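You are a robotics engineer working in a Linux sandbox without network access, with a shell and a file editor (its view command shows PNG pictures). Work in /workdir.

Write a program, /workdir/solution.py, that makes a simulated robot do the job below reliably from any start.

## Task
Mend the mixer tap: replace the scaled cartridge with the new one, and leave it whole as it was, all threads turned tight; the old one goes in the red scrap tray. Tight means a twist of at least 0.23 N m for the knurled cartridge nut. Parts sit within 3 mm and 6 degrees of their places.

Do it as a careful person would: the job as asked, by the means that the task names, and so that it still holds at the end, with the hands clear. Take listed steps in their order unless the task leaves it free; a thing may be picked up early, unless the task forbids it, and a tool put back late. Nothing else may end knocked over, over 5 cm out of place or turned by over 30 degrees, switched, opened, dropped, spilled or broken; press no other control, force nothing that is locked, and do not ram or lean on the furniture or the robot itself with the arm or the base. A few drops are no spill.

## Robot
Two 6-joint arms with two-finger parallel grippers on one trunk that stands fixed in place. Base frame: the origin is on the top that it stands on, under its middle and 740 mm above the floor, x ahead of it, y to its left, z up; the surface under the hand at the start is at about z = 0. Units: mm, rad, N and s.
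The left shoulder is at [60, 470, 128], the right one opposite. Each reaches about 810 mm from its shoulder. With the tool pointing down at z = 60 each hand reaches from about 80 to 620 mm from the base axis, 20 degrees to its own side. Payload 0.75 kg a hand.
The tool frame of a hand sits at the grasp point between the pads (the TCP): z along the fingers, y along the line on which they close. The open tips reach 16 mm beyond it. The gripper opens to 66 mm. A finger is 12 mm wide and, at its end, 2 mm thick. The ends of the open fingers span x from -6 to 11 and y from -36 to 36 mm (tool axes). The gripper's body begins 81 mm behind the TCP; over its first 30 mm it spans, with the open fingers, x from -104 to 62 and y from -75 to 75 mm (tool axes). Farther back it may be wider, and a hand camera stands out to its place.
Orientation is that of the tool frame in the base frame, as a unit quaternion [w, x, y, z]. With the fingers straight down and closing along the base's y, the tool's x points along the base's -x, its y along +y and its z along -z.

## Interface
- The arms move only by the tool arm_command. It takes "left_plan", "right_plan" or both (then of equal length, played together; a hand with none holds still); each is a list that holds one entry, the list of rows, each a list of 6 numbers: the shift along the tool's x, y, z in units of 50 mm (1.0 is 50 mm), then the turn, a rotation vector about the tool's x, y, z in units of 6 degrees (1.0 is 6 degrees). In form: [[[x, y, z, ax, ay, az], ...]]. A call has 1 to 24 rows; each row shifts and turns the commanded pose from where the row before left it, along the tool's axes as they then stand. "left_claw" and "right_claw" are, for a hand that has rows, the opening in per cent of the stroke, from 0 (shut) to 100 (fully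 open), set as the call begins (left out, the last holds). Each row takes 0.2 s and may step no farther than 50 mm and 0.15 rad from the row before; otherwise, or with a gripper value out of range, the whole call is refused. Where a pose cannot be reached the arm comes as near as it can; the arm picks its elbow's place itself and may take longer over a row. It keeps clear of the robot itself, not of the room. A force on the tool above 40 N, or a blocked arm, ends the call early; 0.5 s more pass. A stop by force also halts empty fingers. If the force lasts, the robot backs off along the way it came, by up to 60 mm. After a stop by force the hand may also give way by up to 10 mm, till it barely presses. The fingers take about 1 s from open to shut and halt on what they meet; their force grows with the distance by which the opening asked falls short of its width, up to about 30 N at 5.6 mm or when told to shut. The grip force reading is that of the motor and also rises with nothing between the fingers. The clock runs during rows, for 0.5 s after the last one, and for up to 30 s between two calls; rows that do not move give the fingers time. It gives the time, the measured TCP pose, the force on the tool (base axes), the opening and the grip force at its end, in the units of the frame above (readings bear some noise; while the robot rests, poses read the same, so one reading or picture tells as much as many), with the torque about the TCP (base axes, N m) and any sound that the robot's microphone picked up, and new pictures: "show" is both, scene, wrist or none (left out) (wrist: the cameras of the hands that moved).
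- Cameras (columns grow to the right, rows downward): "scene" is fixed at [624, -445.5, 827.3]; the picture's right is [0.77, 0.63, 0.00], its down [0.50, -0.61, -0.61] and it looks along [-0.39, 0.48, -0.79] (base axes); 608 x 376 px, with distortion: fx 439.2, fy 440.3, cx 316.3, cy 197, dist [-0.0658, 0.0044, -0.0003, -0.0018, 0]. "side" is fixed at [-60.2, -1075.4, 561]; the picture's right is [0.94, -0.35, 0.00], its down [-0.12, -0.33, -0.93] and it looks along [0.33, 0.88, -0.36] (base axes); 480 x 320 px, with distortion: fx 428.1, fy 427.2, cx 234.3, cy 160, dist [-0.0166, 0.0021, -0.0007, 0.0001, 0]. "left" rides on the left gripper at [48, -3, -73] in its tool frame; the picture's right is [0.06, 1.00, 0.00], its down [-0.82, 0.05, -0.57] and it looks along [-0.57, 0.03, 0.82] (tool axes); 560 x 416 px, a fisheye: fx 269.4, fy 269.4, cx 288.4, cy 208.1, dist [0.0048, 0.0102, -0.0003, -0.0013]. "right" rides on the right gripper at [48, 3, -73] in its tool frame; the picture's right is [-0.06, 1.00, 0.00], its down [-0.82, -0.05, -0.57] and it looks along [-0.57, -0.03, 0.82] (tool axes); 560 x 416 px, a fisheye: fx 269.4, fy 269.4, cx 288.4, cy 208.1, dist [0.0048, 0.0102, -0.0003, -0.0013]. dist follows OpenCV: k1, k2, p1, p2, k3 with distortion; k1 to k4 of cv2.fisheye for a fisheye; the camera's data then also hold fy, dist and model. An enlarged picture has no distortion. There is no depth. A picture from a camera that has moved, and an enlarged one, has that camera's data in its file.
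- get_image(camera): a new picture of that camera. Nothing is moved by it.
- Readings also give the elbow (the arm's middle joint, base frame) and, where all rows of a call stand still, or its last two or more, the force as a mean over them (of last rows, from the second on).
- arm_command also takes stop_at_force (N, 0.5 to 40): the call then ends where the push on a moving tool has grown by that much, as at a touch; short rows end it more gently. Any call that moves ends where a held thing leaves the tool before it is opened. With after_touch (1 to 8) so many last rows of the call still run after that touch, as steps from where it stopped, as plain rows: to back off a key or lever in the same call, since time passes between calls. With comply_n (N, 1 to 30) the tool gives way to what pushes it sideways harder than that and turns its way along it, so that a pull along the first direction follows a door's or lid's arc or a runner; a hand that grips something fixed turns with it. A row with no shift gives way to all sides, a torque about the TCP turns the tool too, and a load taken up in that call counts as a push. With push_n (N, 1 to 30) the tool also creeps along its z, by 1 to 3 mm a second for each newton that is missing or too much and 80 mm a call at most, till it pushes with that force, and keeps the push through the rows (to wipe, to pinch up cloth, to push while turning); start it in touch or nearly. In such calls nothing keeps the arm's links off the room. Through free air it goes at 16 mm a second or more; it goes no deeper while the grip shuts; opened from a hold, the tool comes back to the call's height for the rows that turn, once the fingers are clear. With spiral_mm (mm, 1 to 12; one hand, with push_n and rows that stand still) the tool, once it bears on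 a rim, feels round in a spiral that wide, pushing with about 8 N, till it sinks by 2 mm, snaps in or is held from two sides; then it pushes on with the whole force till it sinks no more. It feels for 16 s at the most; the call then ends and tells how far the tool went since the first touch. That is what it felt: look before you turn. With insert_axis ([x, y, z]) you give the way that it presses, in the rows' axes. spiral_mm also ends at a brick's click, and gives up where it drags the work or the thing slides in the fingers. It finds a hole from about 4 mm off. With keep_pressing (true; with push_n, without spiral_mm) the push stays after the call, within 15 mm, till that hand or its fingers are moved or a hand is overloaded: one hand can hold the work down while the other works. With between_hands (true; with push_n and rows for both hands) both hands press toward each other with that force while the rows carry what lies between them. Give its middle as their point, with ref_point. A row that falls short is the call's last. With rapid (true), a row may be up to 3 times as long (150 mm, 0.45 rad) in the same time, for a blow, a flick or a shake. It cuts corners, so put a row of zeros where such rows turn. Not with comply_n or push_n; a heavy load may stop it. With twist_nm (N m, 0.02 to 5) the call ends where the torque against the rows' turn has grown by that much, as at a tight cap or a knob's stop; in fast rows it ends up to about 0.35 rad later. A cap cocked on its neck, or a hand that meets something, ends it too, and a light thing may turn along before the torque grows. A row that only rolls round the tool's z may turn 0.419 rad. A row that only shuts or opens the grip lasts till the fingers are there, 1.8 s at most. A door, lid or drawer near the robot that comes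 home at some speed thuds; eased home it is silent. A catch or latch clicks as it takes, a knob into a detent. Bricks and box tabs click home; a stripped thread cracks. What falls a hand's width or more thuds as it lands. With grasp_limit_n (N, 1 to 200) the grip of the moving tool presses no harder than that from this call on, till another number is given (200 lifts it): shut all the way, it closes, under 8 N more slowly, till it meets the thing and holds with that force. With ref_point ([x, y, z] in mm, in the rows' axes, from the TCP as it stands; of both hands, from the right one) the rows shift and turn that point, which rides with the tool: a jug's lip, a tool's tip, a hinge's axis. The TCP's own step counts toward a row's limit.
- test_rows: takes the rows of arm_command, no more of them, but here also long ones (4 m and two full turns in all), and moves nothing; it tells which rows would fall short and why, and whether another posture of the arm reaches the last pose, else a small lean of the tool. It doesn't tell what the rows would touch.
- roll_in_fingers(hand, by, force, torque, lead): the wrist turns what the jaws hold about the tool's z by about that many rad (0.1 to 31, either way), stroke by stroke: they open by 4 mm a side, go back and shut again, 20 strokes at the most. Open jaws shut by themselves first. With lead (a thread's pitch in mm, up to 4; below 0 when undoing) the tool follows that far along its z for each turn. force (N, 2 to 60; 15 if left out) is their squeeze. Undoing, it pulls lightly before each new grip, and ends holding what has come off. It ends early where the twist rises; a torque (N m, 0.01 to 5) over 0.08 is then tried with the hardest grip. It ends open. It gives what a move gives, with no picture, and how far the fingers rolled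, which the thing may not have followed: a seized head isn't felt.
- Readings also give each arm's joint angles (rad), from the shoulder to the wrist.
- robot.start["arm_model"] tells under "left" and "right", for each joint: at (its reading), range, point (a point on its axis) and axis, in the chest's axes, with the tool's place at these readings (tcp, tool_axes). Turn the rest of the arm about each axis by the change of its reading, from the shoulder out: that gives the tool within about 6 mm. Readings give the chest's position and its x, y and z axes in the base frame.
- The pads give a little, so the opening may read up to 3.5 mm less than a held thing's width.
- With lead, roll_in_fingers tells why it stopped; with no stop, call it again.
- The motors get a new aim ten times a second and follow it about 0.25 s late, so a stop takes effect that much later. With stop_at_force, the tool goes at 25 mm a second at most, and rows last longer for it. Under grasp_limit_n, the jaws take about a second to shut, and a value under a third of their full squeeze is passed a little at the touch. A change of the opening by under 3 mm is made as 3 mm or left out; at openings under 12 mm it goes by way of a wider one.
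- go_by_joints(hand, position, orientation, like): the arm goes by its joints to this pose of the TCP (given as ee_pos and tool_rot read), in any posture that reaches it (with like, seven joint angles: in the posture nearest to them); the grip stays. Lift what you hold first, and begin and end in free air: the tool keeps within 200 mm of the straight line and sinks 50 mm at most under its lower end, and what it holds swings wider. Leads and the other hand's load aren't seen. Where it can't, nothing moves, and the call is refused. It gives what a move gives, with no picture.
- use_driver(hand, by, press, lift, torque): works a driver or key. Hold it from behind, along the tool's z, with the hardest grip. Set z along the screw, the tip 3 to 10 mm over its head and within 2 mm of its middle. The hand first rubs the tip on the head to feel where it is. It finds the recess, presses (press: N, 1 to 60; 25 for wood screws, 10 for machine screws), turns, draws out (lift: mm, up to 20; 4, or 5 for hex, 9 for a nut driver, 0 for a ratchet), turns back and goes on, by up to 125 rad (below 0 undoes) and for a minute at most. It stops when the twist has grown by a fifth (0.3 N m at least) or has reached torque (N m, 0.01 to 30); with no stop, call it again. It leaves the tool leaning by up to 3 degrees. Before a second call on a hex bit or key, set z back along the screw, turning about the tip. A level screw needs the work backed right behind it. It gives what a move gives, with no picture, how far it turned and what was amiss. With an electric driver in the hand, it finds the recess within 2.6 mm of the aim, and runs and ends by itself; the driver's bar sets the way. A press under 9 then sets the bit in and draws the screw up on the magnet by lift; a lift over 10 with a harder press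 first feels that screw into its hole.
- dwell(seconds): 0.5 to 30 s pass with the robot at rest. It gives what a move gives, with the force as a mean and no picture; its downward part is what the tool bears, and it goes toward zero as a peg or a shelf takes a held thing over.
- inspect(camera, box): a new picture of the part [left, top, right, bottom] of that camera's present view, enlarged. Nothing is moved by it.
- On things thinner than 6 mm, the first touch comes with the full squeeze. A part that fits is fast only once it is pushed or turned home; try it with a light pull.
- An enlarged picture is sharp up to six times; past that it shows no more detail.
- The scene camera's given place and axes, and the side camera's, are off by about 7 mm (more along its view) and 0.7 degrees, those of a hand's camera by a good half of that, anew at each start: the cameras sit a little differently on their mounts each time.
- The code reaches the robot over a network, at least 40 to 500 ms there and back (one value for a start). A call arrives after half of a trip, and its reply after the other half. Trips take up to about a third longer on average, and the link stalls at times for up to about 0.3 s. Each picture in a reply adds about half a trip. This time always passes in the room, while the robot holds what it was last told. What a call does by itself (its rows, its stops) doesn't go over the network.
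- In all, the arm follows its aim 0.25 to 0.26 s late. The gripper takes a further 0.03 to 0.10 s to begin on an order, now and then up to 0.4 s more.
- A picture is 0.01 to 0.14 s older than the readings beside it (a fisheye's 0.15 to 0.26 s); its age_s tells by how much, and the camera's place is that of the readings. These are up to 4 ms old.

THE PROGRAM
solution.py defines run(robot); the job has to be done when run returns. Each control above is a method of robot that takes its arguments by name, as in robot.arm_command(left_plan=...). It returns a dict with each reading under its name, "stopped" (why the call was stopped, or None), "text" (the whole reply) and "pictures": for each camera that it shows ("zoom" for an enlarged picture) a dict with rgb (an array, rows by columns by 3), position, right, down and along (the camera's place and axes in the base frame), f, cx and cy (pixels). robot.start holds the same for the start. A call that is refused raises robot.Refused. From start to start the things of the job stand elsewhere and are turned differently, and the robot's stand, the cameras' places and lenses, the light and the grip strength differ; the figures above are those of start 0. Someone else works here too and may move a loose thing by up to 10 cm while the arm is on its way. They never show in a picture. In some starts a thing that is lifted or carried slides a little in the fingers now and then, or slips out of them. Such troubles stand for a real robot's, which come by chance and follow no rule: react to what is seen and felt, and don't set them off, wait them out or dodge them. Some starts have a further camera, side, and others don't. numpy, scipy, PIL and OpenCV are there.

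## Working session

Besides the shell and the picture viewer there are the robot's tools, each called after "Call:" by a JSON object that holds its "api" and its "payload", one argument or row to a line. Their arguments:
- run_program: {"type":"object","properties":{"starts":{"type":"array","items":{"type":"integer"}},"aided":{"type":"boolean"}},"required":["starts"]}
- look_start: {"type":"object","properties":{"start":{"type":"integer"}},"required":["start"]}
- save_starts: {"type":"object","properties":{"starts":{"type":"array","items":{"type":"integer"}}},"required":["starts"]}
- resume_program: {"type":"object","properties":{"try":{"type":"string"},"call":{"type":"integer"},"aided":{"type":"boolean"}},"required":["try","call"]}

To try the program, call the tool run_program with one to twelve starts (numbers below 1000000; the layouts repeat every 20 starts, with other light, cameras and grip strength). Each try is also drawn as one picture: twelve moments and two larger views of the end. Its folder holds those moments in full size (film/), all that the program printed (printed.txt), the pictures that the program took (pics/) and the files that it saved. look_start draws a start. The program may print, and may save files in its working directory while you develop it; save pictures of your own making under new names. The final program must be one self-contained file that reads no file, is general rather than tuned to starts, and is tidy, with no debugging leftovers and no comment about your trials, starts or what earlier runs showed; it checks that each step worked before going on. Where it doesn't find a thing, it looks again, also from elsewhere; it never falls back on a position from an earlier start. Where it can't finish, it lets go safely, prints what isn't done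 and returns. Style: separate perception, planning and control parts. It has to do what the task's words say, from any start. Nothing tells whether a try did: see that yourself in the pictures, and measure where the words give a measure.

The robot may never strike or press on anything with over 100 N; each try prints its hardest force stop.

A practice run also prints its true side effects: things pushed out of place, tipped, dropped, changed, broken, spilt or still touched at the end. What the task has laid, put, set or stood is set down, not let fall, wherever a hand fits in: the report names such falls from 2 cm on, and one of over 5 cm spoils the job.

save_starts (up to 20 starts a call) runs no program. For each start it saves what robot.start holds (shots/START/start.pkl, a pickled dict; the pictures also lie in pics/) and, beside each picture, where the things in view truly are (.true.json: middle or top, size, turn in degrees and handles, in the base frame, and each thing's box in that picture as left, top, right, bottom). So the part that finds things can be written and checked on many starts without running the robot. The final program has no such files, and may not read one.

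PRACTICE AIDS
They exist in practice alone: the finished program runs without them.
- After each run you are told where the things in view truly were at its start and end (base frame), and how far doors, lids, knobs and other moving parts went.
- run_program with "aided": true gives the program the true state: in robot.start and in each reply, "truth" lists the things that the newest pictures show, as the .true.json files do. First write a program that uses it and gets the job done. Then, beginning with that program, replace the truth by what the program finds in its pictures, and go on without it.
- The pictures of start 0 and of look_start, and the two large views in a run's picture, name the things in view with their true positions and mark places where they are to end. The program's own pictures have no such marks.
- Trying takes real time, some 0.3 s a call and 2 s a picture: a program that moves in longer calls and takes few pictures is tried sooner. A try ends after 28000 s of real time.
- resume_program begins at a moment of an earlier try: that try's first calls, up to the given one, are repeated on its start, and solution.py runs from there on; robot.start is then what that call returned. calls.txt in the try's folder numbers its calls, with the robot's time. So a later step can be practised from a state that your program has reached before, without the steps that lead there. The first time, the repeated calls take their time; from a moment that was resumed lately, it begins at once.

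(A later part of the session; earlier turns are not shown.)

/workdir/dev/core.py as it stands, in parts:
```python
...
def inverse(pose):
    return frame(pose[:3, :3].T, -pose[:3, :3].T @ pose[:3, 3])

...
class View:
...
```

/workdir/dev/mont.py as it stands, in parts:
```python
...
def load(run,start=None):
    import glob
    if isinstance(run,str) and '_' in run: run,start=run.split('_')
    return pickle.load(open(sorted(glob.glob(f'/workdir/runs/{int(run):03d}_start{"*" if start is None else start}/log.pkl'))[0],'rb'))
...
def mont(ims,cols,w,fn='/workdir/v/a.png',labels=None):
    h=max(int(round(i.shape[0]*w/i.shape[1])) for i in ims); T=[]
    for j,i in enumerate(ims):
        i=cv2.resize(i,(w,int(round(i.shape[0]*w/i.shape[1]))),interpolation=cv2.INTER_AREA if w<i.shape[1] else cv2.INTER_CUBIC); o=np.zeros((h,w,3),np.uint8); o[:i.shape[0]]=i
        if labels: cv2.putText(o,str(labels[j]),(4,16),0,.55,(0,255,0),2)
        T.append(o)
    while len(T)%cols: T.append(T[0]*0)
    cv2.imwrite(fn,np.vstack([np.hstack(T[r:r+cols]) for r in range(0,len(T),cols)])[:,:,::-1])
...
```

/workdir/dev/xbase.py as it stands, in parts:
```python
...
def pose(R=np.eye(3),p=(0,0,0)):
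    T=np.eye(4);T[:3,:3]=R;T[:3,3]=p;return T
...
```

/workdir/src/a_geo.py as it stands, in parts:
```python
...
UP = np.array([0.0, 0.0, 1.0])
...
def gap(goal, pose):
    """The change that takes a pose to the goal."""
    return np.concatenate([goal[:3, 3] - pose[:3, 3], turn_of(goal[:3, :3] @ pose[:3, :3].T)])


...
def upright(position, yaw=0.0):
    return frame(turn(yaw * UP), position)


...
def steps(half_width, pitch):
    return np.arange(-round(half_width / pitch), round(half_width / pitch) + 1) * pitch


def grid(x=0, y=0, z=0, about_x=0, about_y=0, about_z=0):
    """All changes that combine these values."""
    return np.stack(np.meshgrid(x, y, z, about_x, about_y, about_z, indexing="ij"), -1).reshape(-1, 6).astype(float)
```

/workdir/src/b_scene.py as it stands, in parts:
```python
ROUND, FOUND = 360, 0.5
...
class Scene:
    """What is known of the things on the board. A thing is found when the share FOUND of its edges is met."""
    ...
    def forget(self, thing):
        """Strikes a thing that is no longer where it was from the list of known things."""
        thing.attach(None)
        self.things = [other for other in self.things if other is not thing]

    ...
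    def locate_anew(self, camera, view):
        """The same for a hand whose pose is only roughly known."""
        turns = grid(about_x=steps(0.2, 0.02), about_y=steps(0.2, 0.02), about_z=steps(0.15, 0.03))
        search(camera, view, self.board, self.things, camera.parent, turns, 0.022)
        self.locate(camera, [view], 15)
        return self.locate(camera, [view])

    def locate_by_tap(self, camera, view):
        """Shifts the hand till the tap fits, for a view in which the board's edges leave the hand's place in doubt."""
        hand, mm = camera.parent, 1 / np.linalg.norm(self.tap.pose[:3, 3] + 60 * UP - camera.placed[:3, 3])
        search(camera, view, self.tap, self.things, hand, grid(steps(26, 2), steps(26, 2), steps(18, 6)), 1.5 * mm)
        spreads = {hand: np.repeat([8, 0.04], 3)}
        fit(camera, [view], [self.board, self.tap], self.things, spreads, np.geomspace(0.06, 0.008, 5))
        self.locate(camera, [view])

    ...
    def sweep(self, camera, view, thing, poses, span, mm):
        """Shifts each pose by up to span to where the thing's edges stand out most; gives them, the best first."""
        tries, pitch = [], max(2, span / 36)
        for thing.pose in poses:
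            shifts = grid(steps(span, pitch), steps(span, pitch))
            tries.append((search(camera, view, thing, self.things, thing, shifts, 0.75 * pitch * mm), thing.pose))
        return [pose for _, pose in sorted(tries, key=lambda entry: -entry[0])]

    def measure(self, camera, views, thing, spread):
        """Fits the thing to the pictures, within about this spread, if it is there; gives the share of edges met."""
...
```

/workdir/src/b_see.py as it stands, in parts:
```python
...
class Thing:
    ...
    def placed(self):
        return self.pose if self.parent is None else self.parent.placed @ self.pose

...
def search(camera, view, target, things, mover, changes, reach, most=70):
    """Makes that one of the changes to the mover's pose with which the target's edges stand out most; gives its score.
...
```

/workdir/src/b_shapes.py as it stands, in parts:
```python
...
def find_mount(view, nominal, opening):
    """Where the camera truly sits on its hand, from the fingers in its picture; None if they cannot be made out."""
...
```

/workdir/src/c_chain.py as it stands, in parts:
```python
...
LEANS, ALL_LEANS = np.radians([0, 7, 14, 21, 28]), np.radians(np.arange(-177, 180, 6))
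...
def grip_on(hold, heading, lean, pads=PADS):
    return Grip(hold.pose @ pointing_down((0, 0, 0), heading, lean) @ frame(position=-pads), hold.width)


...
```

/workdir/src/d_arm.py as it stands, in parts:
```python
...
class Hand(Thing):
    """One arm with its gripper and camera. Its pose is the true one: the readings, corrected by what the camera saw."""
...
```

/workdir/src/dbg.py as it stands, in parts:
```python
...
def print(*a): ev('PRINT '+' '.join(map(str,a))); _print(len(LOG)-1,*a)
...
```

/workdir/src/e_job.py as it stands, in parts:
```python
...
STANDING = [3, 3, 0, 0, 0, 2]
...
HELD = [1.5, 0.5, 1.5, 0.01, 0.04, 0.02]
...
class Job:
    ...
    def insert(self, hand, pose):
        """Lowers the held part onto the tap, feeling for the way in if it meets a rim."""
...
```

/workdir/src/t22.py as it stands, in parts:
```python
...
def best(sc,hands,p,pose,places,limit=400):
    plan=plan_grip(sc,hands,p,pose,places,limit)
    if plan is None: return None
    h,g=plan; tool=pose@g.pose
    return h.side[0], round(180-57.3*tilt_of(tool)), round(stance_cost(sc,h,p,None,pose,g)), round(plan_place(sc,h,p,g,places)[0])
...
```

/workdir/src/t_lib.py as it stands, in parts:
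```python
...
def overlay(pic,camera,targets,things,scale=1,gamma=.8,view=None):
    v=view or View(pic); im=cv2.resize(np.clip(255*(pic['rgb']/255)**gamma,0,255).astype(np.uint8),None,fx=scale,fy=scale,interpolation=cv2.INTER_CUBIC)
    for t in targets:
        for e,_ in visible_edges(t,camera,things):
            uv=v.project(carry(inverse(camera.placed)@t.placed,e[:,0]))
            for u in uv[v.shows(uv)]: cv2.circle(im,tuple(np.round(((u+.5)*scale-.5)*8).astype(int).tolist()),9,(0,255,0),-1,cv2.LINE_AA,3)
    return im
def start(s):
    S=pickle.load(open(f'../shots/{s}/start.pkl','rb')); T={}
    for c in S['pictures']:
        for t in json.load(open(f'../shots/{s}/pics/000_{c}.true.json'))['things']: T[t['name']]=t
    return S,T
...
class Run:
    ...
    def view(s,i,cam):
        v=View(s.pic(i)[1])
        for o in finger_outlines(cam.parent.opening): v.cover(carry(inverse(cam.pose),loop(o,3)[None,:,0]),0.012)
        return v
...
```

View /workdir/runs/085_start278/film.png

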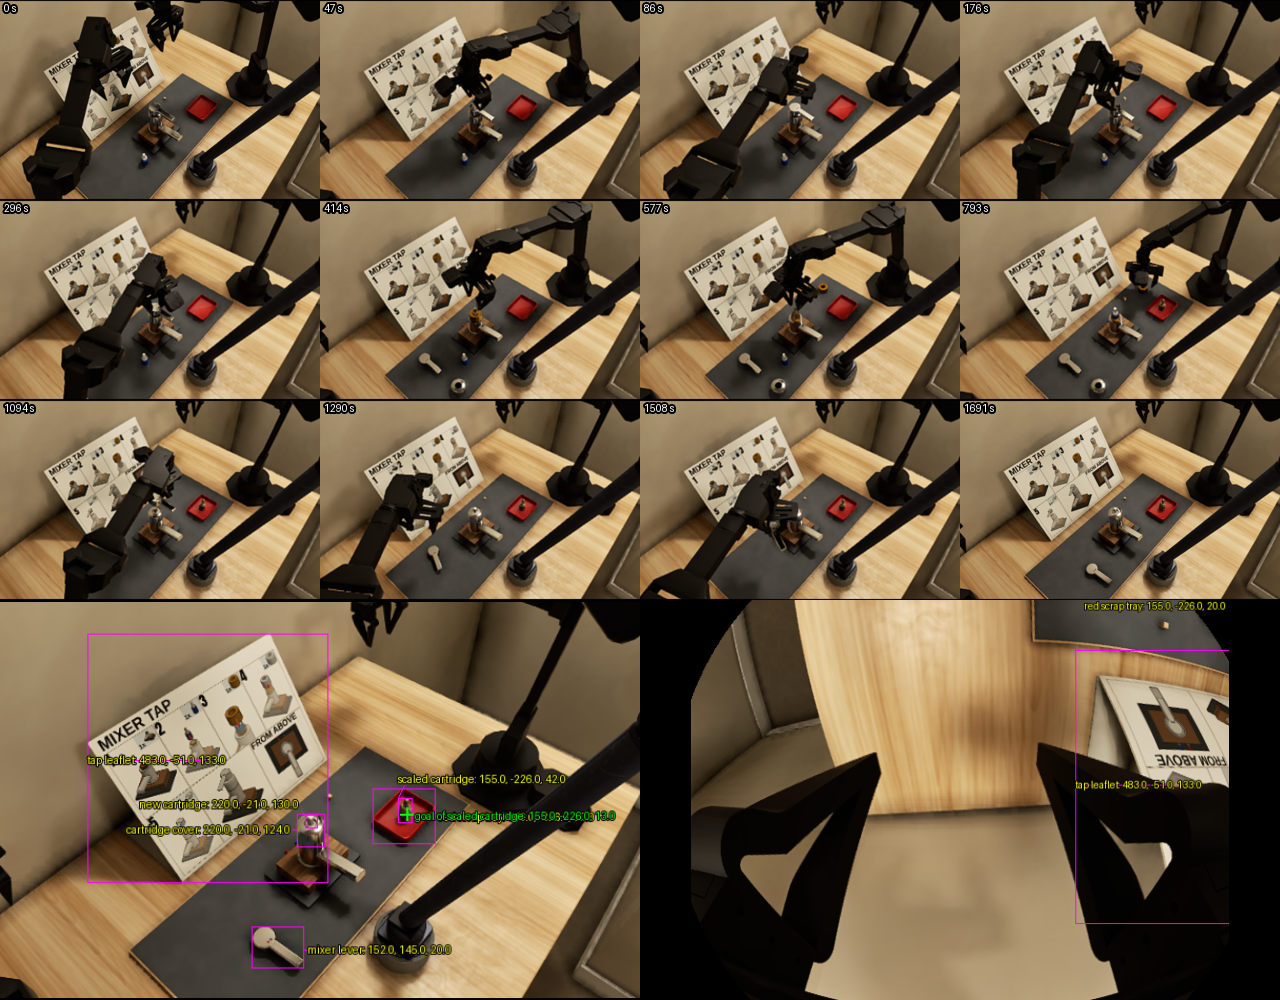

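View /workdir/runs/085_start279/film.png

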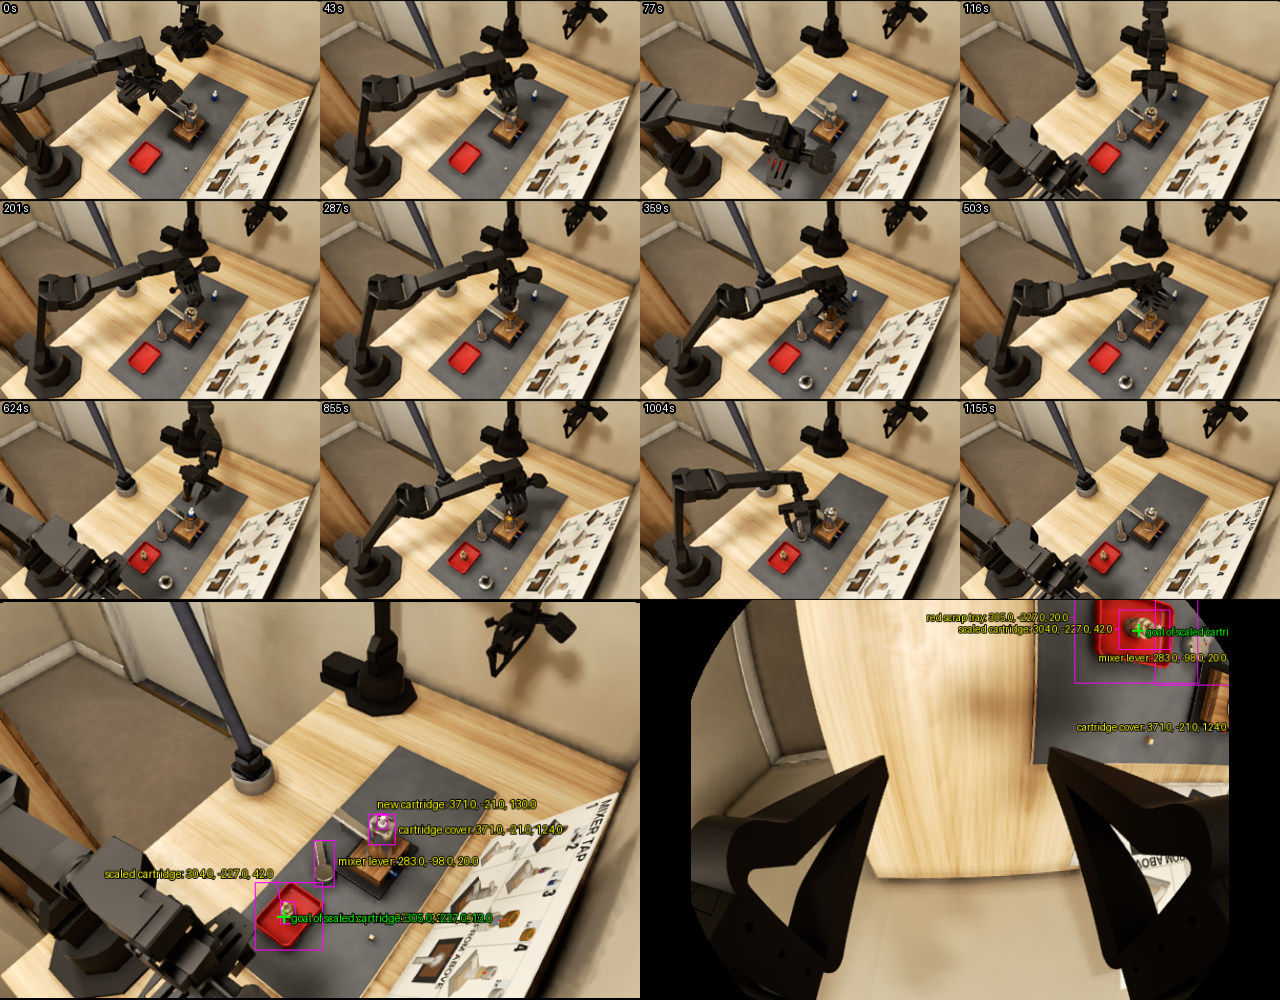

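```bash
cd /workdir; cat dev/mont.py; ls runs/085_start278/pics | grep png | tr '\n' ' ' | sed 's/.png//g'; echo; ls runs/085_start279/pics | grep png | tail -50 | tr '\n' ' ' | sed 's/.png//g'; echo; head -3 runs/085_start278/calls.txt; cat runs/085_start278/pics/811_zoom.json
```

```text
import pickle,sys,cv2,numpy as np
def load(run,start=None):
    import glob
    if isinstance(run,str) and '_' in run: run,start=run.split('_')
    return pickle.load(open(sorted(glob.glob(f'/workdir/runs/{int(run):03d}_start{"*" if start is None else start}/log.pkl'))[0],'rb'))
def pics(log,tag=None):
    out=[]
    for i,(n,k,r) in enumerate(log):
        for c,p in r.get('pictures',{}).items():
            if tag is None or n.split(':')[-1] in tag.split(','): out.append((i,n,c,p,r))
    return out
def mont(ims,cols,w,fn='/workdir/v/a.png',labels=None):
    h=max(int(round(i.shape[0]*w/i.shape[1])) for i in ims); T=[]
    for j,i in enumerate(ims):
        i=cv2.resize(i,(w,int(round(i.shape[0]*w/i.shape[1]))),interpolation=cv2.INTER_AREA if w<i.shape[1] else cv2.INTER_CUBIC); o=np.zeros((h,w,3),np.uint8); o[:i.shape[0]]=i
        if labels: cv2.putText(o,str(labels[j]),(4,16),0,.55,(0,255,0),2)
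        T.append(o)
    while len(T)%cols: T.append(T[0]*0)
    cv2.imwrite(fn,np.vstack([np.hstack(T[r:r+cols]) for r in range(0,len(T),cols)])[:,:,::-1])
if __name__=='__main__':
    P=pics(load(sys.argv[1]),sys.argv[2])
    if len(sys.argv)>5: P=eval('P['+sys.argv[5]+']')
    mont([p[3]['rgb'] for p in P],int(sys.argv[3]),int(sys.argv[4]),labels=[f'{p[0]} {p[1].split(":")[-1]}' for p in P])
000_left 000_right 000_scene 000_side 007_left 016_right 018_right 021_right 023_zoom 027_right 028_zoom 030_right 031_zoom 040_left 041_zoom 046_left 047_zoom 055_right 056_zoom 064_left 065_zoom 071_left 072_zoom 080_right 081_zoom 090_left 091_zoom 095_zoom 112_left 113_zoom 126_zoom 130_left 131_zoom 138_zoom 156_left 157_zoom 171_zoom 178_right 179_zoom 183_right 184_zoom 195_right 196_zoom 207_right 208_zoom 219_right 220_zoom 233_right 234_zoom 247_right 248_zoom 253_zoom 271_right 272_zoom 283_zoom 288_right 289_zoom 293_zoom 308_right 309_zoom 311_zoom 324_zoom 332_left 333_zoom 337_zoom 339_left 340_zoom 350_left 351_zoom 358_zoom 375_zoom 377_left 378_zoom 382_left 383_zoom 391_right 392_zoom 397_right 398_zoom 403_zoom 413_right 414_zoom 422_zoom 438_zoom 441_right 442_zoom 446_right 447_zoom 460_right 461_zoom 473_right 474_zoom 482_right 483_zoom 493_right 494_zoom 509_zoom 511_zoom 520_left 521_zoom 525_zoom 535_left 536_zoom 543_zoom 566_zoom 568_left 569_zoom 573_left 574_zoom 578_zoom 589_left 590_zoom 592_left 593_zoom 611_left 612_zoom 618_left 619_zoom 621_left 622_zoom 627_left 628_zoom 633_left 634_zoom 636_left 637_zoom 643_left 644_zoom 645_zoom 646_zoom 649_left 650_zoom 651_zoom 654_left 655_zoom 659_left 660_zoom 661_zoom 662_zoom 666_left 667_zoom 668_zoom 669_zoom 672_left 673_zoom 674_zoom 675_zoom 678_left 679_zoom 681_zoom 682_zoom 685_left 686_zoom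 687_zoom 690_left 691_zoom 693_left 694_zoom 703_left 704_zoom 705_zoom 706_zoom 709_left 710_zoom 714_zoom 725_left 726_zoom 728_left 729_zoom 745_left 746_zoom 749_left 750_zoom 755_zoom 768_left 769_zoom 771_left 772_zoom 788_left 789_zoom 792_left 793_zoom 797_zoom 807_left 808_zoom 810_left 811_zoom 
323_zoom 342_zoom 347_left 348_zoom 352_zoom 365_left 366_zoom 374_zoom 392_zoom 399_right 400_zoom 405_right 406_zoom 419_right 420_zoom 430_right 431_zoom 439_right 441_zoom 454_right 455_zoom 468_zoom 470_zoom 475_right 476_zoom 480_zoom 491_right 492_zoom 498_zoom 525_zoom 530_right 531_zoom 535_zoom 550_right 551_zoom 555_zoom 571_right 572_zoom 576_zoom 591_right 592_zoom 597_zoom 613_right 614_zoom 619_zoom 634_right 635_zoom 639_zoom 657_right 658_zoom 
1 11.0 s arm_command
2 12.0 s arm_command
3 16.3 s arm_command
{"position": [168.8, -5.8, 268.5], "right": [0.4275, 0.904, 0.0094], "down": [0.6444, -0.3121, 0.6981], "along": [0.634, -0.2923, -0.7159], "f": 479.4, "cx": 306.4, "cy": 313.3, "age_s": 0.253}
```

```bash
cd /workdir/src; cat > pv.py <<'E'
import sys,glob,cv2; sys.path.insert(0,'../dev')
from mont import mont
d=glob.glob('/workdir/runs/%03d_start%s'%(int(sys.argv[1].split('_')[0]),sys.argv[1].split('_')[1]))[0]
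I=sys.argv[4].split(',')
mont([cv2.imread(glob.glob(d+'/pics/%03d_*.png'%int(i))[0])[:,:,::-1] for i in I],int(sys.argv[2]),int(sys.argv[3]),labels=I)
E
python3 pv.py 85_278 4 380 28,31,47,91,590,593,612,619,622,634,691,726,729,769,808,811
```

```text
(no output)
```

View /workdir/v/a.png

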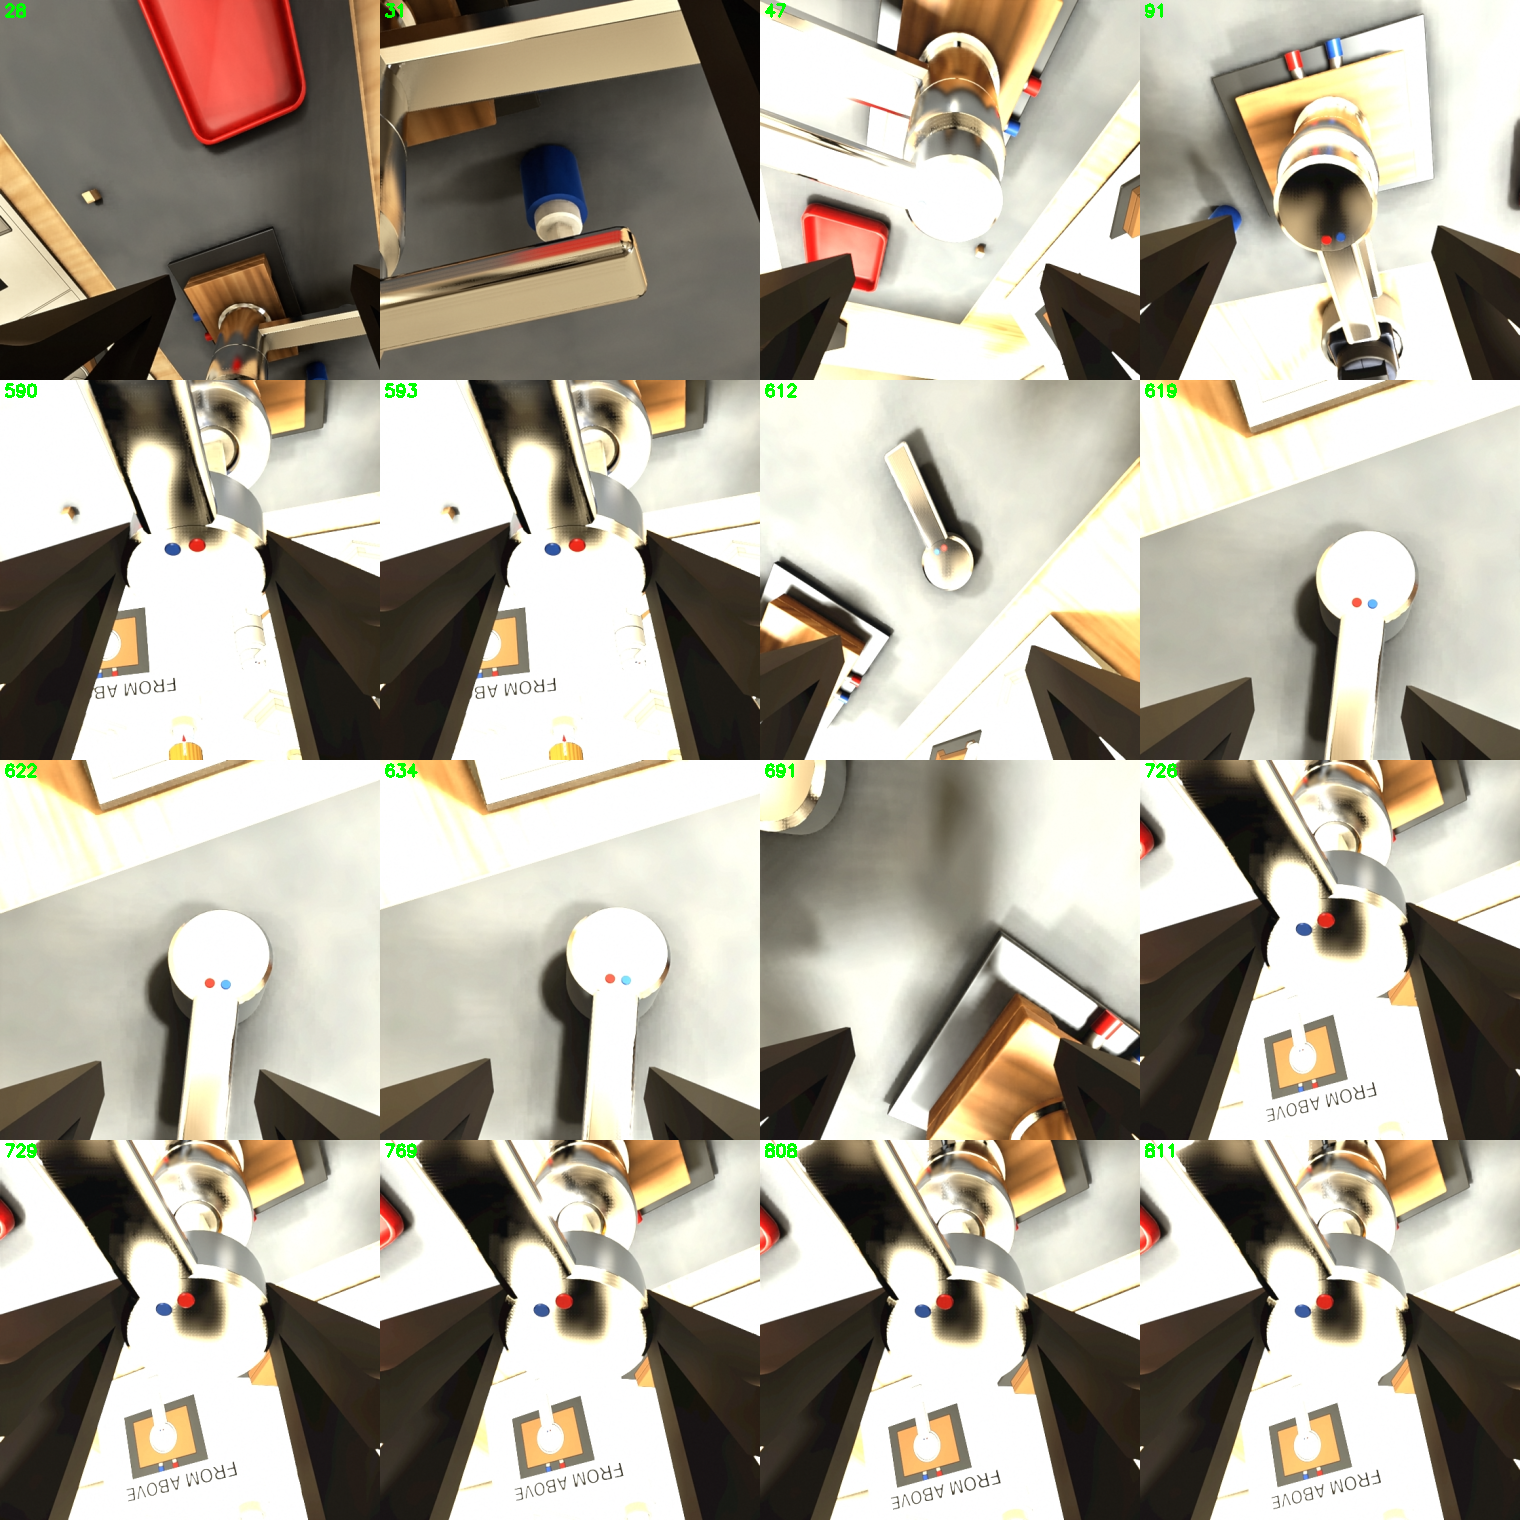

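```bash
cd /workdir/src; python3 pv.py 85_279 4 380 530,531,535,551,555,572,576,592,597,614,639,658; cat b_see.py
```

```text
# ----------------------------------------------------------------------------------------------------------------------
# Perception: pictures, shapes, and fitting the shapes' edges to the pictures
# ----------------------------------------------------------------------------------------------------------------------

class View:
    """One picture with its lens. Points are given in the camera's frame."""

    def __init__(self, picture):
        self.rgb = cv2.GaussianBlur(np.asarray(picture["rgb"], np.float32), (0, 0), 0.8)
        axes = np.array([picture["right"], picture["down"], picture["along"]]).T
        self.pose = frame(Rotation.from_matrix(axes).as_matrix(), picture["position"])
        self.focal = np.array([picture["f"], picture.get("fy", picture["f"])])
        self.centre = np.array([picture["cx"], picture["cy"]])
        self.fisheye = picture.get("model") == "fisheye"
        self.dist = np.asarray(picture.get("dist", np.zeros(5)), float)
        self.size = np.array(self.rgb.shape[1::-1])
        self.usable = np.zeros(self.rgb.shape[:2], np.float32)
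        self.usable[3:-3, 3:-3] = 1
        if self.fisheye:
            rows, columns = np.indices(self.usable.shape)
            self.usable[np.hypot(columns - self.centre[0], rows - self.centre[1]) > 1.07 * self.focal[0]] = 0

    def project(self, points):
        radius = np.hypot(points[..., 0], points[..., 1]) + 1e-9
        angle = np.arctan2(radius, points[..., 2])
        spread = np.minimum(angle, 1.8) if self.fisheye else np.tan(np.minimum(angle, 1.2))
        k, square = self.dist, spread ** 2
        higher = square ** 3 * (k[2] + k[3] * square) if self.fisheye else 0
        scale = spread * (1 + square * (k[0] + k[1] * square) + higher) / radius
        return points[..., :2] * scale[..., None] * self.focal + self.centre

    def sample(self, pixels, image=None):
        image = self.rgb if image is None else image
        flat = pixels.reshape(-1, 2).astype(np.float32)
        flat = np.pad(flat, ((0, 1024 - len(flat) % 1024), (0, 0))).reshape(-1, 1024, 2)
        values = cv2.remap(image, flat, None, cv2.INTER_LINEAR).reshape(-1, *image.shape[2:])
        return values[:pixels.size // 2].reshape(*pixels.shape[:-1], *image.shape[2:])

    def shows(self, pixels):
        return self.sample(pixels, self.usable) > 0.99

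    def cover(self, outlines, margin):
        """Leaves what lies within the outlines, or within this angle of them, out of all measurements."""
        corners = list(np.round(self.project(outlines)).astype(np.int32))
        cv2.fillPoly(self.usable, corners, 0)
        cv2.polylines(self.usable, corners, True, 0, int(2 * margin * self.focal[0]) + 1)


# How strongly the colours on an edge's inner and outer side speak for it.

def any_step(inner, outer):
    return np.linalg.norm(outer - inner, axis=-1) / 1.7


def dark_inside(inner, outer):
    return (outer - inner).mean(-1)


def more_of(tint):
    return lambda inner, outer: (inner - outer) @ np.float32(tint)


warm_inside, blue_inside = more_of([1, 0, -1]), more_of([-1, 0, 1])
red_inside, gold_inside = more_of([1, -1.5, 0.5]), more_of([0.3, 0.8, -1.2])


def wood_outside(inner, outer):
    return np.minimum((outer - inner)[..., 1], 3 * warm_inside(outer, inner) + 10)


# An edge is an array of points, each paired with one a little farther on. It runs clockwise round its inner side.

def line(start, end, pitch=1.5):
    start, end = np.asarray(start, float), np.asarray(end, float)
    count = max(2, round(np.linalg.norm(end - start) / pitch))
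    points = start + (np.arange(count)[:, None] + 0.5) / count * (end - start)
    return np.stack([points, points + 0.05 * unit(end - start)], 1)


def loop(corners, pitch=1.5):
    return np.concatenate([line(a, b, pitch) for a, b in zip(corners, np.roll(corners, -1, 0))])


def rectangle(x0, x1, y0, y1, z, pitch=1.5):
    return loop([(x0, y0, z), (x0, y1, z), (x1, y1, z), (x1, y0, z)], pitch)


def ring(radius, z, pitch=1.5, x=0.0, y=0.0):
    angles = np.linspace(0, 2 * np.pi, round(2 * np.pi * radius / pitch), endpoint=False)[:, None] - [0, 0.002]
    return np.stack([x + radius * np.cos(angles), y + radius * np.sin(angles), np.full_like(angles, z)], -1)


def flanks(radius, z0, z1, eye):
    """The two lines along which a cylinder's wall turns away from the eye."""
    bearing, spread = np.arctan2(eye[1], eye[0]), np.arccos(min(1, radius / np.hypot(eye[0], eye[1])))
    right, left = ([radius * np.cos(a), radius * np.sin(a)] for a in (bearing + spread, bearing - spread))
    return np.concatenate([line(right + [z1], right + [z0]), line(left + [z0], left + [z1])])


class Shape:
    """A solid of upright cylinders (radius, z0, z1) and boxes (x0, x1, y0, y1, z0, z1), with the edges to look for.

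    Marks count only in a view from above, the underside's edges only in one from the side or from below. The tint
    tells the solid from the board.
    """

    def __init__(self, cylinders=(), boxes=(), edges=(), marks=(), underside=(), walls=(), tint=any_step):
        self.cylinders, self.boxes, self.walls, self.tint = cylinders, boxes, walls, tint
        self.edges, self.marks, self.underside = list(edges), list(marks), [(edge, any_step) for edge in underside]
        solids = np.reshape([*boxes, *((-r, r, -r, r, z0, z1) for r, z0, z1 in cylinders)] or np.zeros(6), (-1, 3, 2))
        self.middle = (solids.min((0, 2)) + solids.max((0, 2))) / 2

    def edges_from(self, eye):
        elevation = np.arctan2(eye[2] - 20, np.hypot(eye[0], eye[1]))
        edges = self.edges + self.marks * bool(elevation > 0.3) + self.underside * bool(elevation < 0.38)
        edges = [(edge if eye[2] > edge[0, 0, 2] else edge[:, ::-1], test) for edge, test in edges]
        return edges + [(flanks(radius, z0, z1, eye), test) for radius, z0, z1, test in self.walls]

    def hides(self, points, eye, margin):
        """Which points lie behind the solid, grown by the margin, as seen from the eye."""
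        way = eye - points
        way[np.abs(way) < 1e-6] = 1e-6
        hidden = np.zeros(len(points), bool)
        for box in self.boxes:
            ends = (np.reshape(box, (3, 2)) + [-margin, margin] - points[..., None]) / way[..., None]
            hidden |= np.maximum(ends.min(2).max(1), 0) < np.minimum(ends.max(2).min(1), 1)
        square = (way[:, :2] ** 2).sum(1)
        nearest = -(way * points)[:, :2].sum(1) / square
        for radius, z0, z1 in self.cylinders:
            inside = (radius + margin) ** 2 - (points[:, :2] ** 2).sum(1)
            half = np.sqrt(np.maximum(nearest ** 2 + inside / square, 0))
            ends = np.sort((np.array([z0 - margin, z1 + margin]) - points[:, 2:]) / way[:, 2:])
            enters, leaves = np.maximum(nearest - half, ends[:, 0]), np.minimum(nearest + half, ends[:, 1])
            hidden |= enters.clip(0) < leaves.clip(None, 1)
        return hidden

    def distance(self, points):
        """How far each point is from the solid."""
        flat = np.c_[np.hypot(points[:, 0], points[:, 1]), points[:, 2]]
        outside = [flat - flat.clip([0, z0], [radius, z1]) for radius, z0, z1 in self.cylinders]
        outside += [points - points.clip(box[::2], box[1::2]) for box in self.boxes]
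        return np.sqrt(np.min([(way ** 2).sum(1) for way in outside], 0))


class Thing:
    """A shape at a pose in its parent's frame, or in the board's. It looks alike in sides positions about its axis."""

    def __init__(self, name, shape, pose=np.eye(4), parent=None, sides=1):
        self.name, self.shape, self.pose, self.parent, self.sides = name, shape, pose, parent, sides

    @property
    def placed(self):
        return self.pose if self.parent is None else self.parent.placed @ self.pose

    def attach(self, parent):
        """Hands the thing over to another parent, where it now is."""
        self.pose, self.parent = self.placed if parent is None else inverse(parent.placed) @ self.placed, parent


def visible_edges(thing, camera, things):
    """The thing's edges, in its own frame, without the stretches that are hidden from the camera."""
    eye, placed = camera.placed[:3, 3], thing.placed
    edges = thing.shape.edges_from(carry(inverse(placed), eye))
    points = carry(placed, np.concatenate([edge[:, 0] for edge, _ in edges]))
    seen = np.ones(len(points), bool)
    for other in things:
        inward = inverse(other.placed)
        margin = -0.25 if other is thing or other is thing.parent else 0.0 if other.parent is thing else 1.0
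        seen &= ~other.shape.hides(carry(inward, points), carry(inward, eye), margin)
    parts = np.split(seen, np.cumsum([len(edge) for edge, _ in edges])[:-1])
    return [(edge[part], test) for (edge, test), part in zip(edges, parts) if part.any()]


def across_and_along(pixels):
    along = unit(pixels[..., 1, :] - pixels[..., 0, :])
    return along[..., ::-1] * [1, -1], along


def search(camera, view, target, things, mover, changes, reach, most=70):
    """Makes that one of the changes to the mover's pose with which the target's edges stand out most; gives its score.

    The reach is the angle from an edge at which the colours on its two sides are compared.
    """
    start, edges, width = mover.pose, visible_edges(target, camera, things), max(1.5, reach * view.focal[0])
    relative = inverse(camera.placed) @ target.placed
    mover.pose = nudged(start, changes)
    relatives = (inverse(camera.placed) @ target.placed).astype(np.float32)
    stride, scores = 1 + sum(len(edge) for edge, _ in edges) // most, np.zeros(len(changes))
    for edge, test in edges:
        across = width * across_and_along(view.project(carry(relative, edge[::stride])))[0]
        points = np.float32(edge[::stride, 0]) @ relatives[:, :3, :3].swapaxes(1, 2) + relatives[:, None, :3, 3]
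        pixels = view.project(points)
        strength = test(view.sample(pixels - across), view.sample(pixels + across))
        scores += stride * ((strength / (np.abs(strength) + 25) - 0.2) * view.shows(pixels)).sum(1)
    mover.pose = mover.pose[scores.argmax()]
    return scores.max()


def find_steps(view, pixels, reach, test):
    """The three clearest steps across each point of a projected edge: where they lie, and how far to trust them."""
    across, along = across_and_along(pixels)
    offsets = np.arange(-reach - 2, reach + 2.01, 0.5)
    track = pixels[:, :1] + offsets[:, None] * across[:, None]
    colours = sum(view.sample(track + side * along[:, None]) for side in (-1.5, 0, 1.5)) / 3
    strength = np.where(view.shows(track[:, 2:-2]), test(colours[:, :-4], colours[:, 4:]), np.inf)
    low, middle, high = (part.clip(None, 1e4) for part in (strength[:, :-2], strength[:, 1:-1], strength[:, 2:]))
    peaks = np.where((middle > low) & (middle >= high) & (middle > 4) & (middle < 1e4), middle, 0)
    exact = offsets[3:-3] + 0.25 * (high - low) / np.maximum(2 * middle - low - high, 1e-6)
    best = np.argsort(-peaks, 1)[:, :3]
    peaks = np.take_along_axis(peaks, best, 1)
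    places = (pixels[:, 0] * across).sum(1)[:, None] + np.take_along_axis(exact, best, 1)
    return across, places, peaks / (peaks + 12) * np.sqrt(peaks / (peaks[:, :1] + 1e-6))


def fit(camera, views, targets, things, spreads, reaches):
    """Adjusts the poses of the things in spreads, by about that much, till the targets' edges meet the pictures.

    The reaches are the angles over which steps are sought, round by round. Gives for each target the share
    of its visible edges that was found and the number of points in that share.
    """
    movers, first = list(spreads), [thing.pose for thing in spreads]
    spread = np.concatenate([spreads[thing] for thing in movers])
    basis = np.diag(spread)[spread > 0]
    state, found = np.zeros(len(basis)), {target: (0.0, 0) for target in targets}

    def apply(values):
        for thing, pose, change in zip(movers, first, (values @ basis).reshape(-1, 6)):
            thing.pose = nudged(pose, change)

    for reach in reaches:
        groups = []
        for target in targets:
            edges, relative = visible_edges(target, camera, things), inverse(camera.placed) @ target.placed
            for view in views:
                marks = []
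                for edge, test in edges:
                    pixels = view.project(carry(relative, edge))
                    shown = view.shows(pixels[:, 0])
                    if shown.any():
                        clearest = find_steps(view, pixels[shown], max(2.5, reach * view.focal[0]), test)
                        marks.append((edge[shown, 0], *clearest))
                if marks:
                    groups.append((target, view, *map(np.concatenate, zip(*marks))))
        if not groups:
            break

        def predicted(values):
            apply(values)
            inward = inverse(camera.placed)
            return np.concatenate([(view.project(carry(inward @ target.placed, points)) * across).sum(1)
                                   for target, view, points, across, _, _ in groups])

        places, trust = (np.concatenate([group[i] for group in groups]) for i in (4, 5))
        focal = np.concatenate([np.full(len(group[2]), group[1].focal[0]) for group in groups])
        finest = np.maximum(0.5, 0.0012 * focal)
        base, origin, rows = predicted(state), state, np.arange(len(places))
        slope = np.stack([(predicted(state + 1e-3 * step) - base) * 1e3 for step in np.eye(len(state))], 1)
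        for share in np.geomspace(1 / 2, 1 / 6, 6):
            width = np.maximum(share * reach * focal, finest)
            misses = (places - (base + slope @ (state - origin))[:, None]) / width[:, None]
            weights = trust / (1 + misses ** 2) ** 2
            choice, scaled = weights.argmax(1), slope / width[:, None]
            miss, weight = misses[rows, choice], 0.3 * weights[rows, choice]
            stiffness = scaled.T @ (scaled * weight[:, None]) + np.eye(len(state))
            state = state + np.linalg.solve(stiffness, scaled.T @ (weight * miss) - state)
        apply(state)
        met = (np.abs(miss * width) < 2 * finest) & (weight > 0)
        owner = np.concatenate([np.full(len(group[2]), targets.index(group[0])) for group in groups])
        found.update({targets[i]: (met[owner == i].mean(), met[owner == i].sum()) for i in set(owner)})
    return found
```

View /workdir/v/a.png

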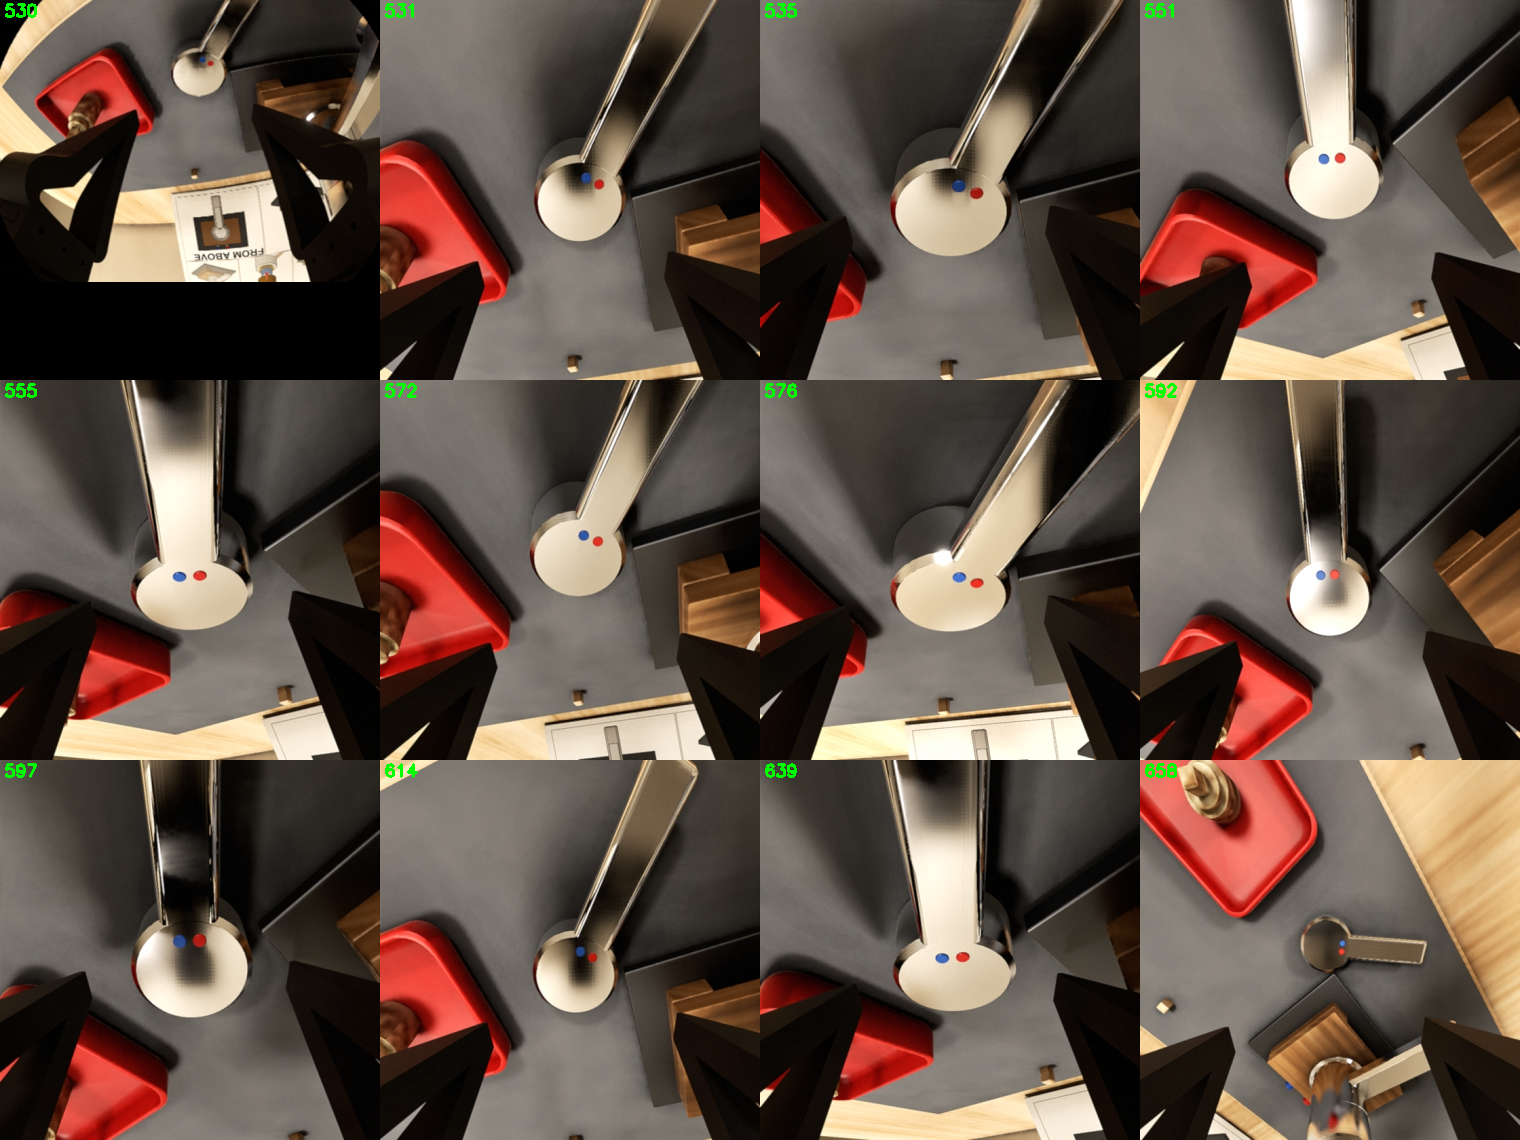

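Call:
{"api": "save_starts", "payload": {
  "starts": [278,279]
}}

```text
shots/278: start.pkl, pics/000_scene.true.json, pics/000_right.true.json, pics/000_left.true.json, pics/000_side.true.json
shots/279: start.pkl, pics/000_scene.true.json, pics/000_right.true.json, pics/000_left.true.json, pics/000_side.true.json
```

```bash
cd /workdir; cat runs/085_start278/pics/810_left.json; echo; python3 - <<'E'
import glob,cv2,numpy as np
# how common is glare in the hand cameras at the start?
R=[]
for f in glob.glob('/workdir/runs/0[6-8]*_start*/pics/000_left.png')+glob.glob('/workdir/runs/0[6-8]*_start*/pics/000_right.png'):
    im=cv2.imread(f); m=im.max(2)>12
    R.append(((im.min(2)>245)[m].mean(),np.median(im[m]),f.split('/')[3],f.split('_')[-1][:-4]))
R=sorted(set(R),reverse=True); print(len(R))
for r in R[:14]: print('%.3f %d %s %s'%r)
print(np.percentile([r[0] for r in R],[50,75,90,95,99]))
E
```

```text
{"position": [168.9, -5.8, 268.5], "right": [0.4275, 0.904, 0.0094], "down": [0.6444, -0.3121, 0.698], "along": [0.6339, -0.2923, -0.7159], "f": 269.4, "cx": 288.4, "cy": 208.1, "fy": 269.4, "dist": [0.0048, 0.0102, -0.0003, -0.0013], "model": "fisheye", "age_s": 0.25}
306
0.364 224 085_start278 left
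0.083 127 085_start278 right
0.042 138 082_start274 right
0.041 132 074_start228 left
0.031 132 080_start263 left
0.024 119 080_start258 left
0.018 122 063_start198 left
0.017 114 074_start224 left
0.011 91 075_start238 left
0.010 115 073_start218 left
0.010 115 066_start218 left
0.010 90 079_start251 left
0.009 105 082_start274 left
0.009 100 063_start191 left
[0.00000000e+00 3.73196910e-05 2.13940789e-03 6.74388279e-03
 4.05717158e-02]
```

```bash
cd /workdir/src; cat > t64.py <<'E'
from t_lib import *
D='/workdir/runs/085_start278/pics/'
def pic(i):
    f=glob.glob(D+'%03d_*.png'%i)[0]; return dict(json.load(open(f[:-3]+'json')),rgb=cv2.imread(f)[:,:,::-1].copy())
S,T=start(278)
class Rb: Refused=RuntimeError; start=S
base=inverse(upright([220,-20,0]))
H=Hand(Rb(),'left',base,S); nominal=H.camera.pose.copy(); H.camera.pose=find_mount(H.lens,nominal,66); print('mount',gap(H.camera.pose,nominal))
def setup(i,opening,lever=None):
    sc=Scene(); sc.forget(sc.old); sc.forget(sc.lever); sc.new.parent,sc.new.pose=sc.tap,upright(101*UP); sc.things.append(sc.new)
    H.opening=opening; H.pose=base@View(pic(i)).pose@inverse(nominal)
    V=[H.view(pic(i)),H.view(pic(i+1))]
    return sc,V
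out={}
ims=[]
for i,held in ((589,1),(725,1),(768,1),(807,1),(618,0),(621,0),(633,0),(636,0),(709,0),(749,0)):
    sc,V=setup(i,39 if held else 64); L=sc.lever
    f=sc.locate_anew(H.camera,V[0]); sc.locate_by_tap(H.camera,V[0]) if held else None
    sc.things.append(L); FOUND=0.0; best=(0,)
    if held:
        L.parent=H; P=[inverse(grip_on(L.holds[0],h,l).pose) for h in L.holds[0].headings for l in LEANS]
        sr=[]
        for p in P:
            L.pose=p; sr.append((search(H.camera,V[1],L,sc.things,L,grid(steps(3,1.5),steps(1,1),steps(3,1.5)),0.01,140),p))
        for _,p in sorted(sr,key=lambda e:-e[0])[:4]:
            L.pose=p; h0=H.pose; s=sc.measure(H.camera,V,L,np.array(HELD))
            if s>best[0]: best=(s,L.pose,H.pose)
            H.pose=h0
    else:
        L.parent=None; c=H.pose[:3,3]
        for p in sc.sweep(H.camera,V[1],L,[upright([c[0],c[1],9],y) for y in steps(np.pi,0.1)],44,1/130)[:3]:
            L.pose=p; h0=H.pose; s=sc.measure(H.camera,V,L,np.array(STANDING))
            if s>best[0]: best=(s,L.pose,H.pose)
            H.pose=h0
    _,L.pose,H.pose=best; out[i]=(held,best[1],best[2]); print(i,'%.2f'%best[0],L.placed[:3,3],'hand',H.pose[:3,3],'board %.2f/%d tap %.2f/%d'%(*f[sc.board],*f[sc.tap]),flush=True)
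    ims.append(overlay(pic(i+1),H.camera,[L],sc.things,380/pic(i+1)['rgb'].shape[1],gamma=2,view=V[1]))
pickle.dump(out,open('/tmp/o278.pkl','wb')); mont(ims,4,380,labels=list(out))
E
timeout 570 python3 t64.py
```

```text
mount [ 0.41  4.21  1.59 -0.    0.    0.  ]
589 0.42 [-20.28 -26.92 184.08] hand [-23.72 -30.71 206.47] board 0.14/16 tap 0.20/41
725 0.47 [  2.27 -18.77 165.24] hand [  3.49 -23.98 187.48] board 0.33/34 tap 0.34/89
768 0.45 [  4.96 -16.87 174.64] hand [  6.44 -20.34 197.2 ] board 0.35/37 tap 0.27/68
807 0.47 [  6.74 -14.66 174.42] hand [  8.87 -18.3  196.9 ] board 0.31/43 tap 0.25/62
618 0.24 [  8.96 166.96   9.  ] hand [-13.04 192.96  75.2 ] board 0.17/21 tap 0.17/47
621 0.22 [ -2.66 158.42   9.  ] hand [-16.66 186.42  73.98] board 0.73/95 tap 0.10/27
633 0.18 [-12.67 184.75   9.  ] hand [ -4.67 202.75  66.31] board 0.10/6 tap 0.24/55
636 0.18 [-10.5  179.04   9.  ] hand [ -2.5  201.04  63.51] board 0.14/8 tap 0.24/56
709 0.50 [ 59.16 165.58   9.  ] hand [ 59.25 150.59  82.8 ] board 0.60/47 tap 0.00/0
749 0.42 [-46.25 146.69   9.  ] hand [-44.25 152.69  94.38] board 0.49/48 tap 0.28/68
```

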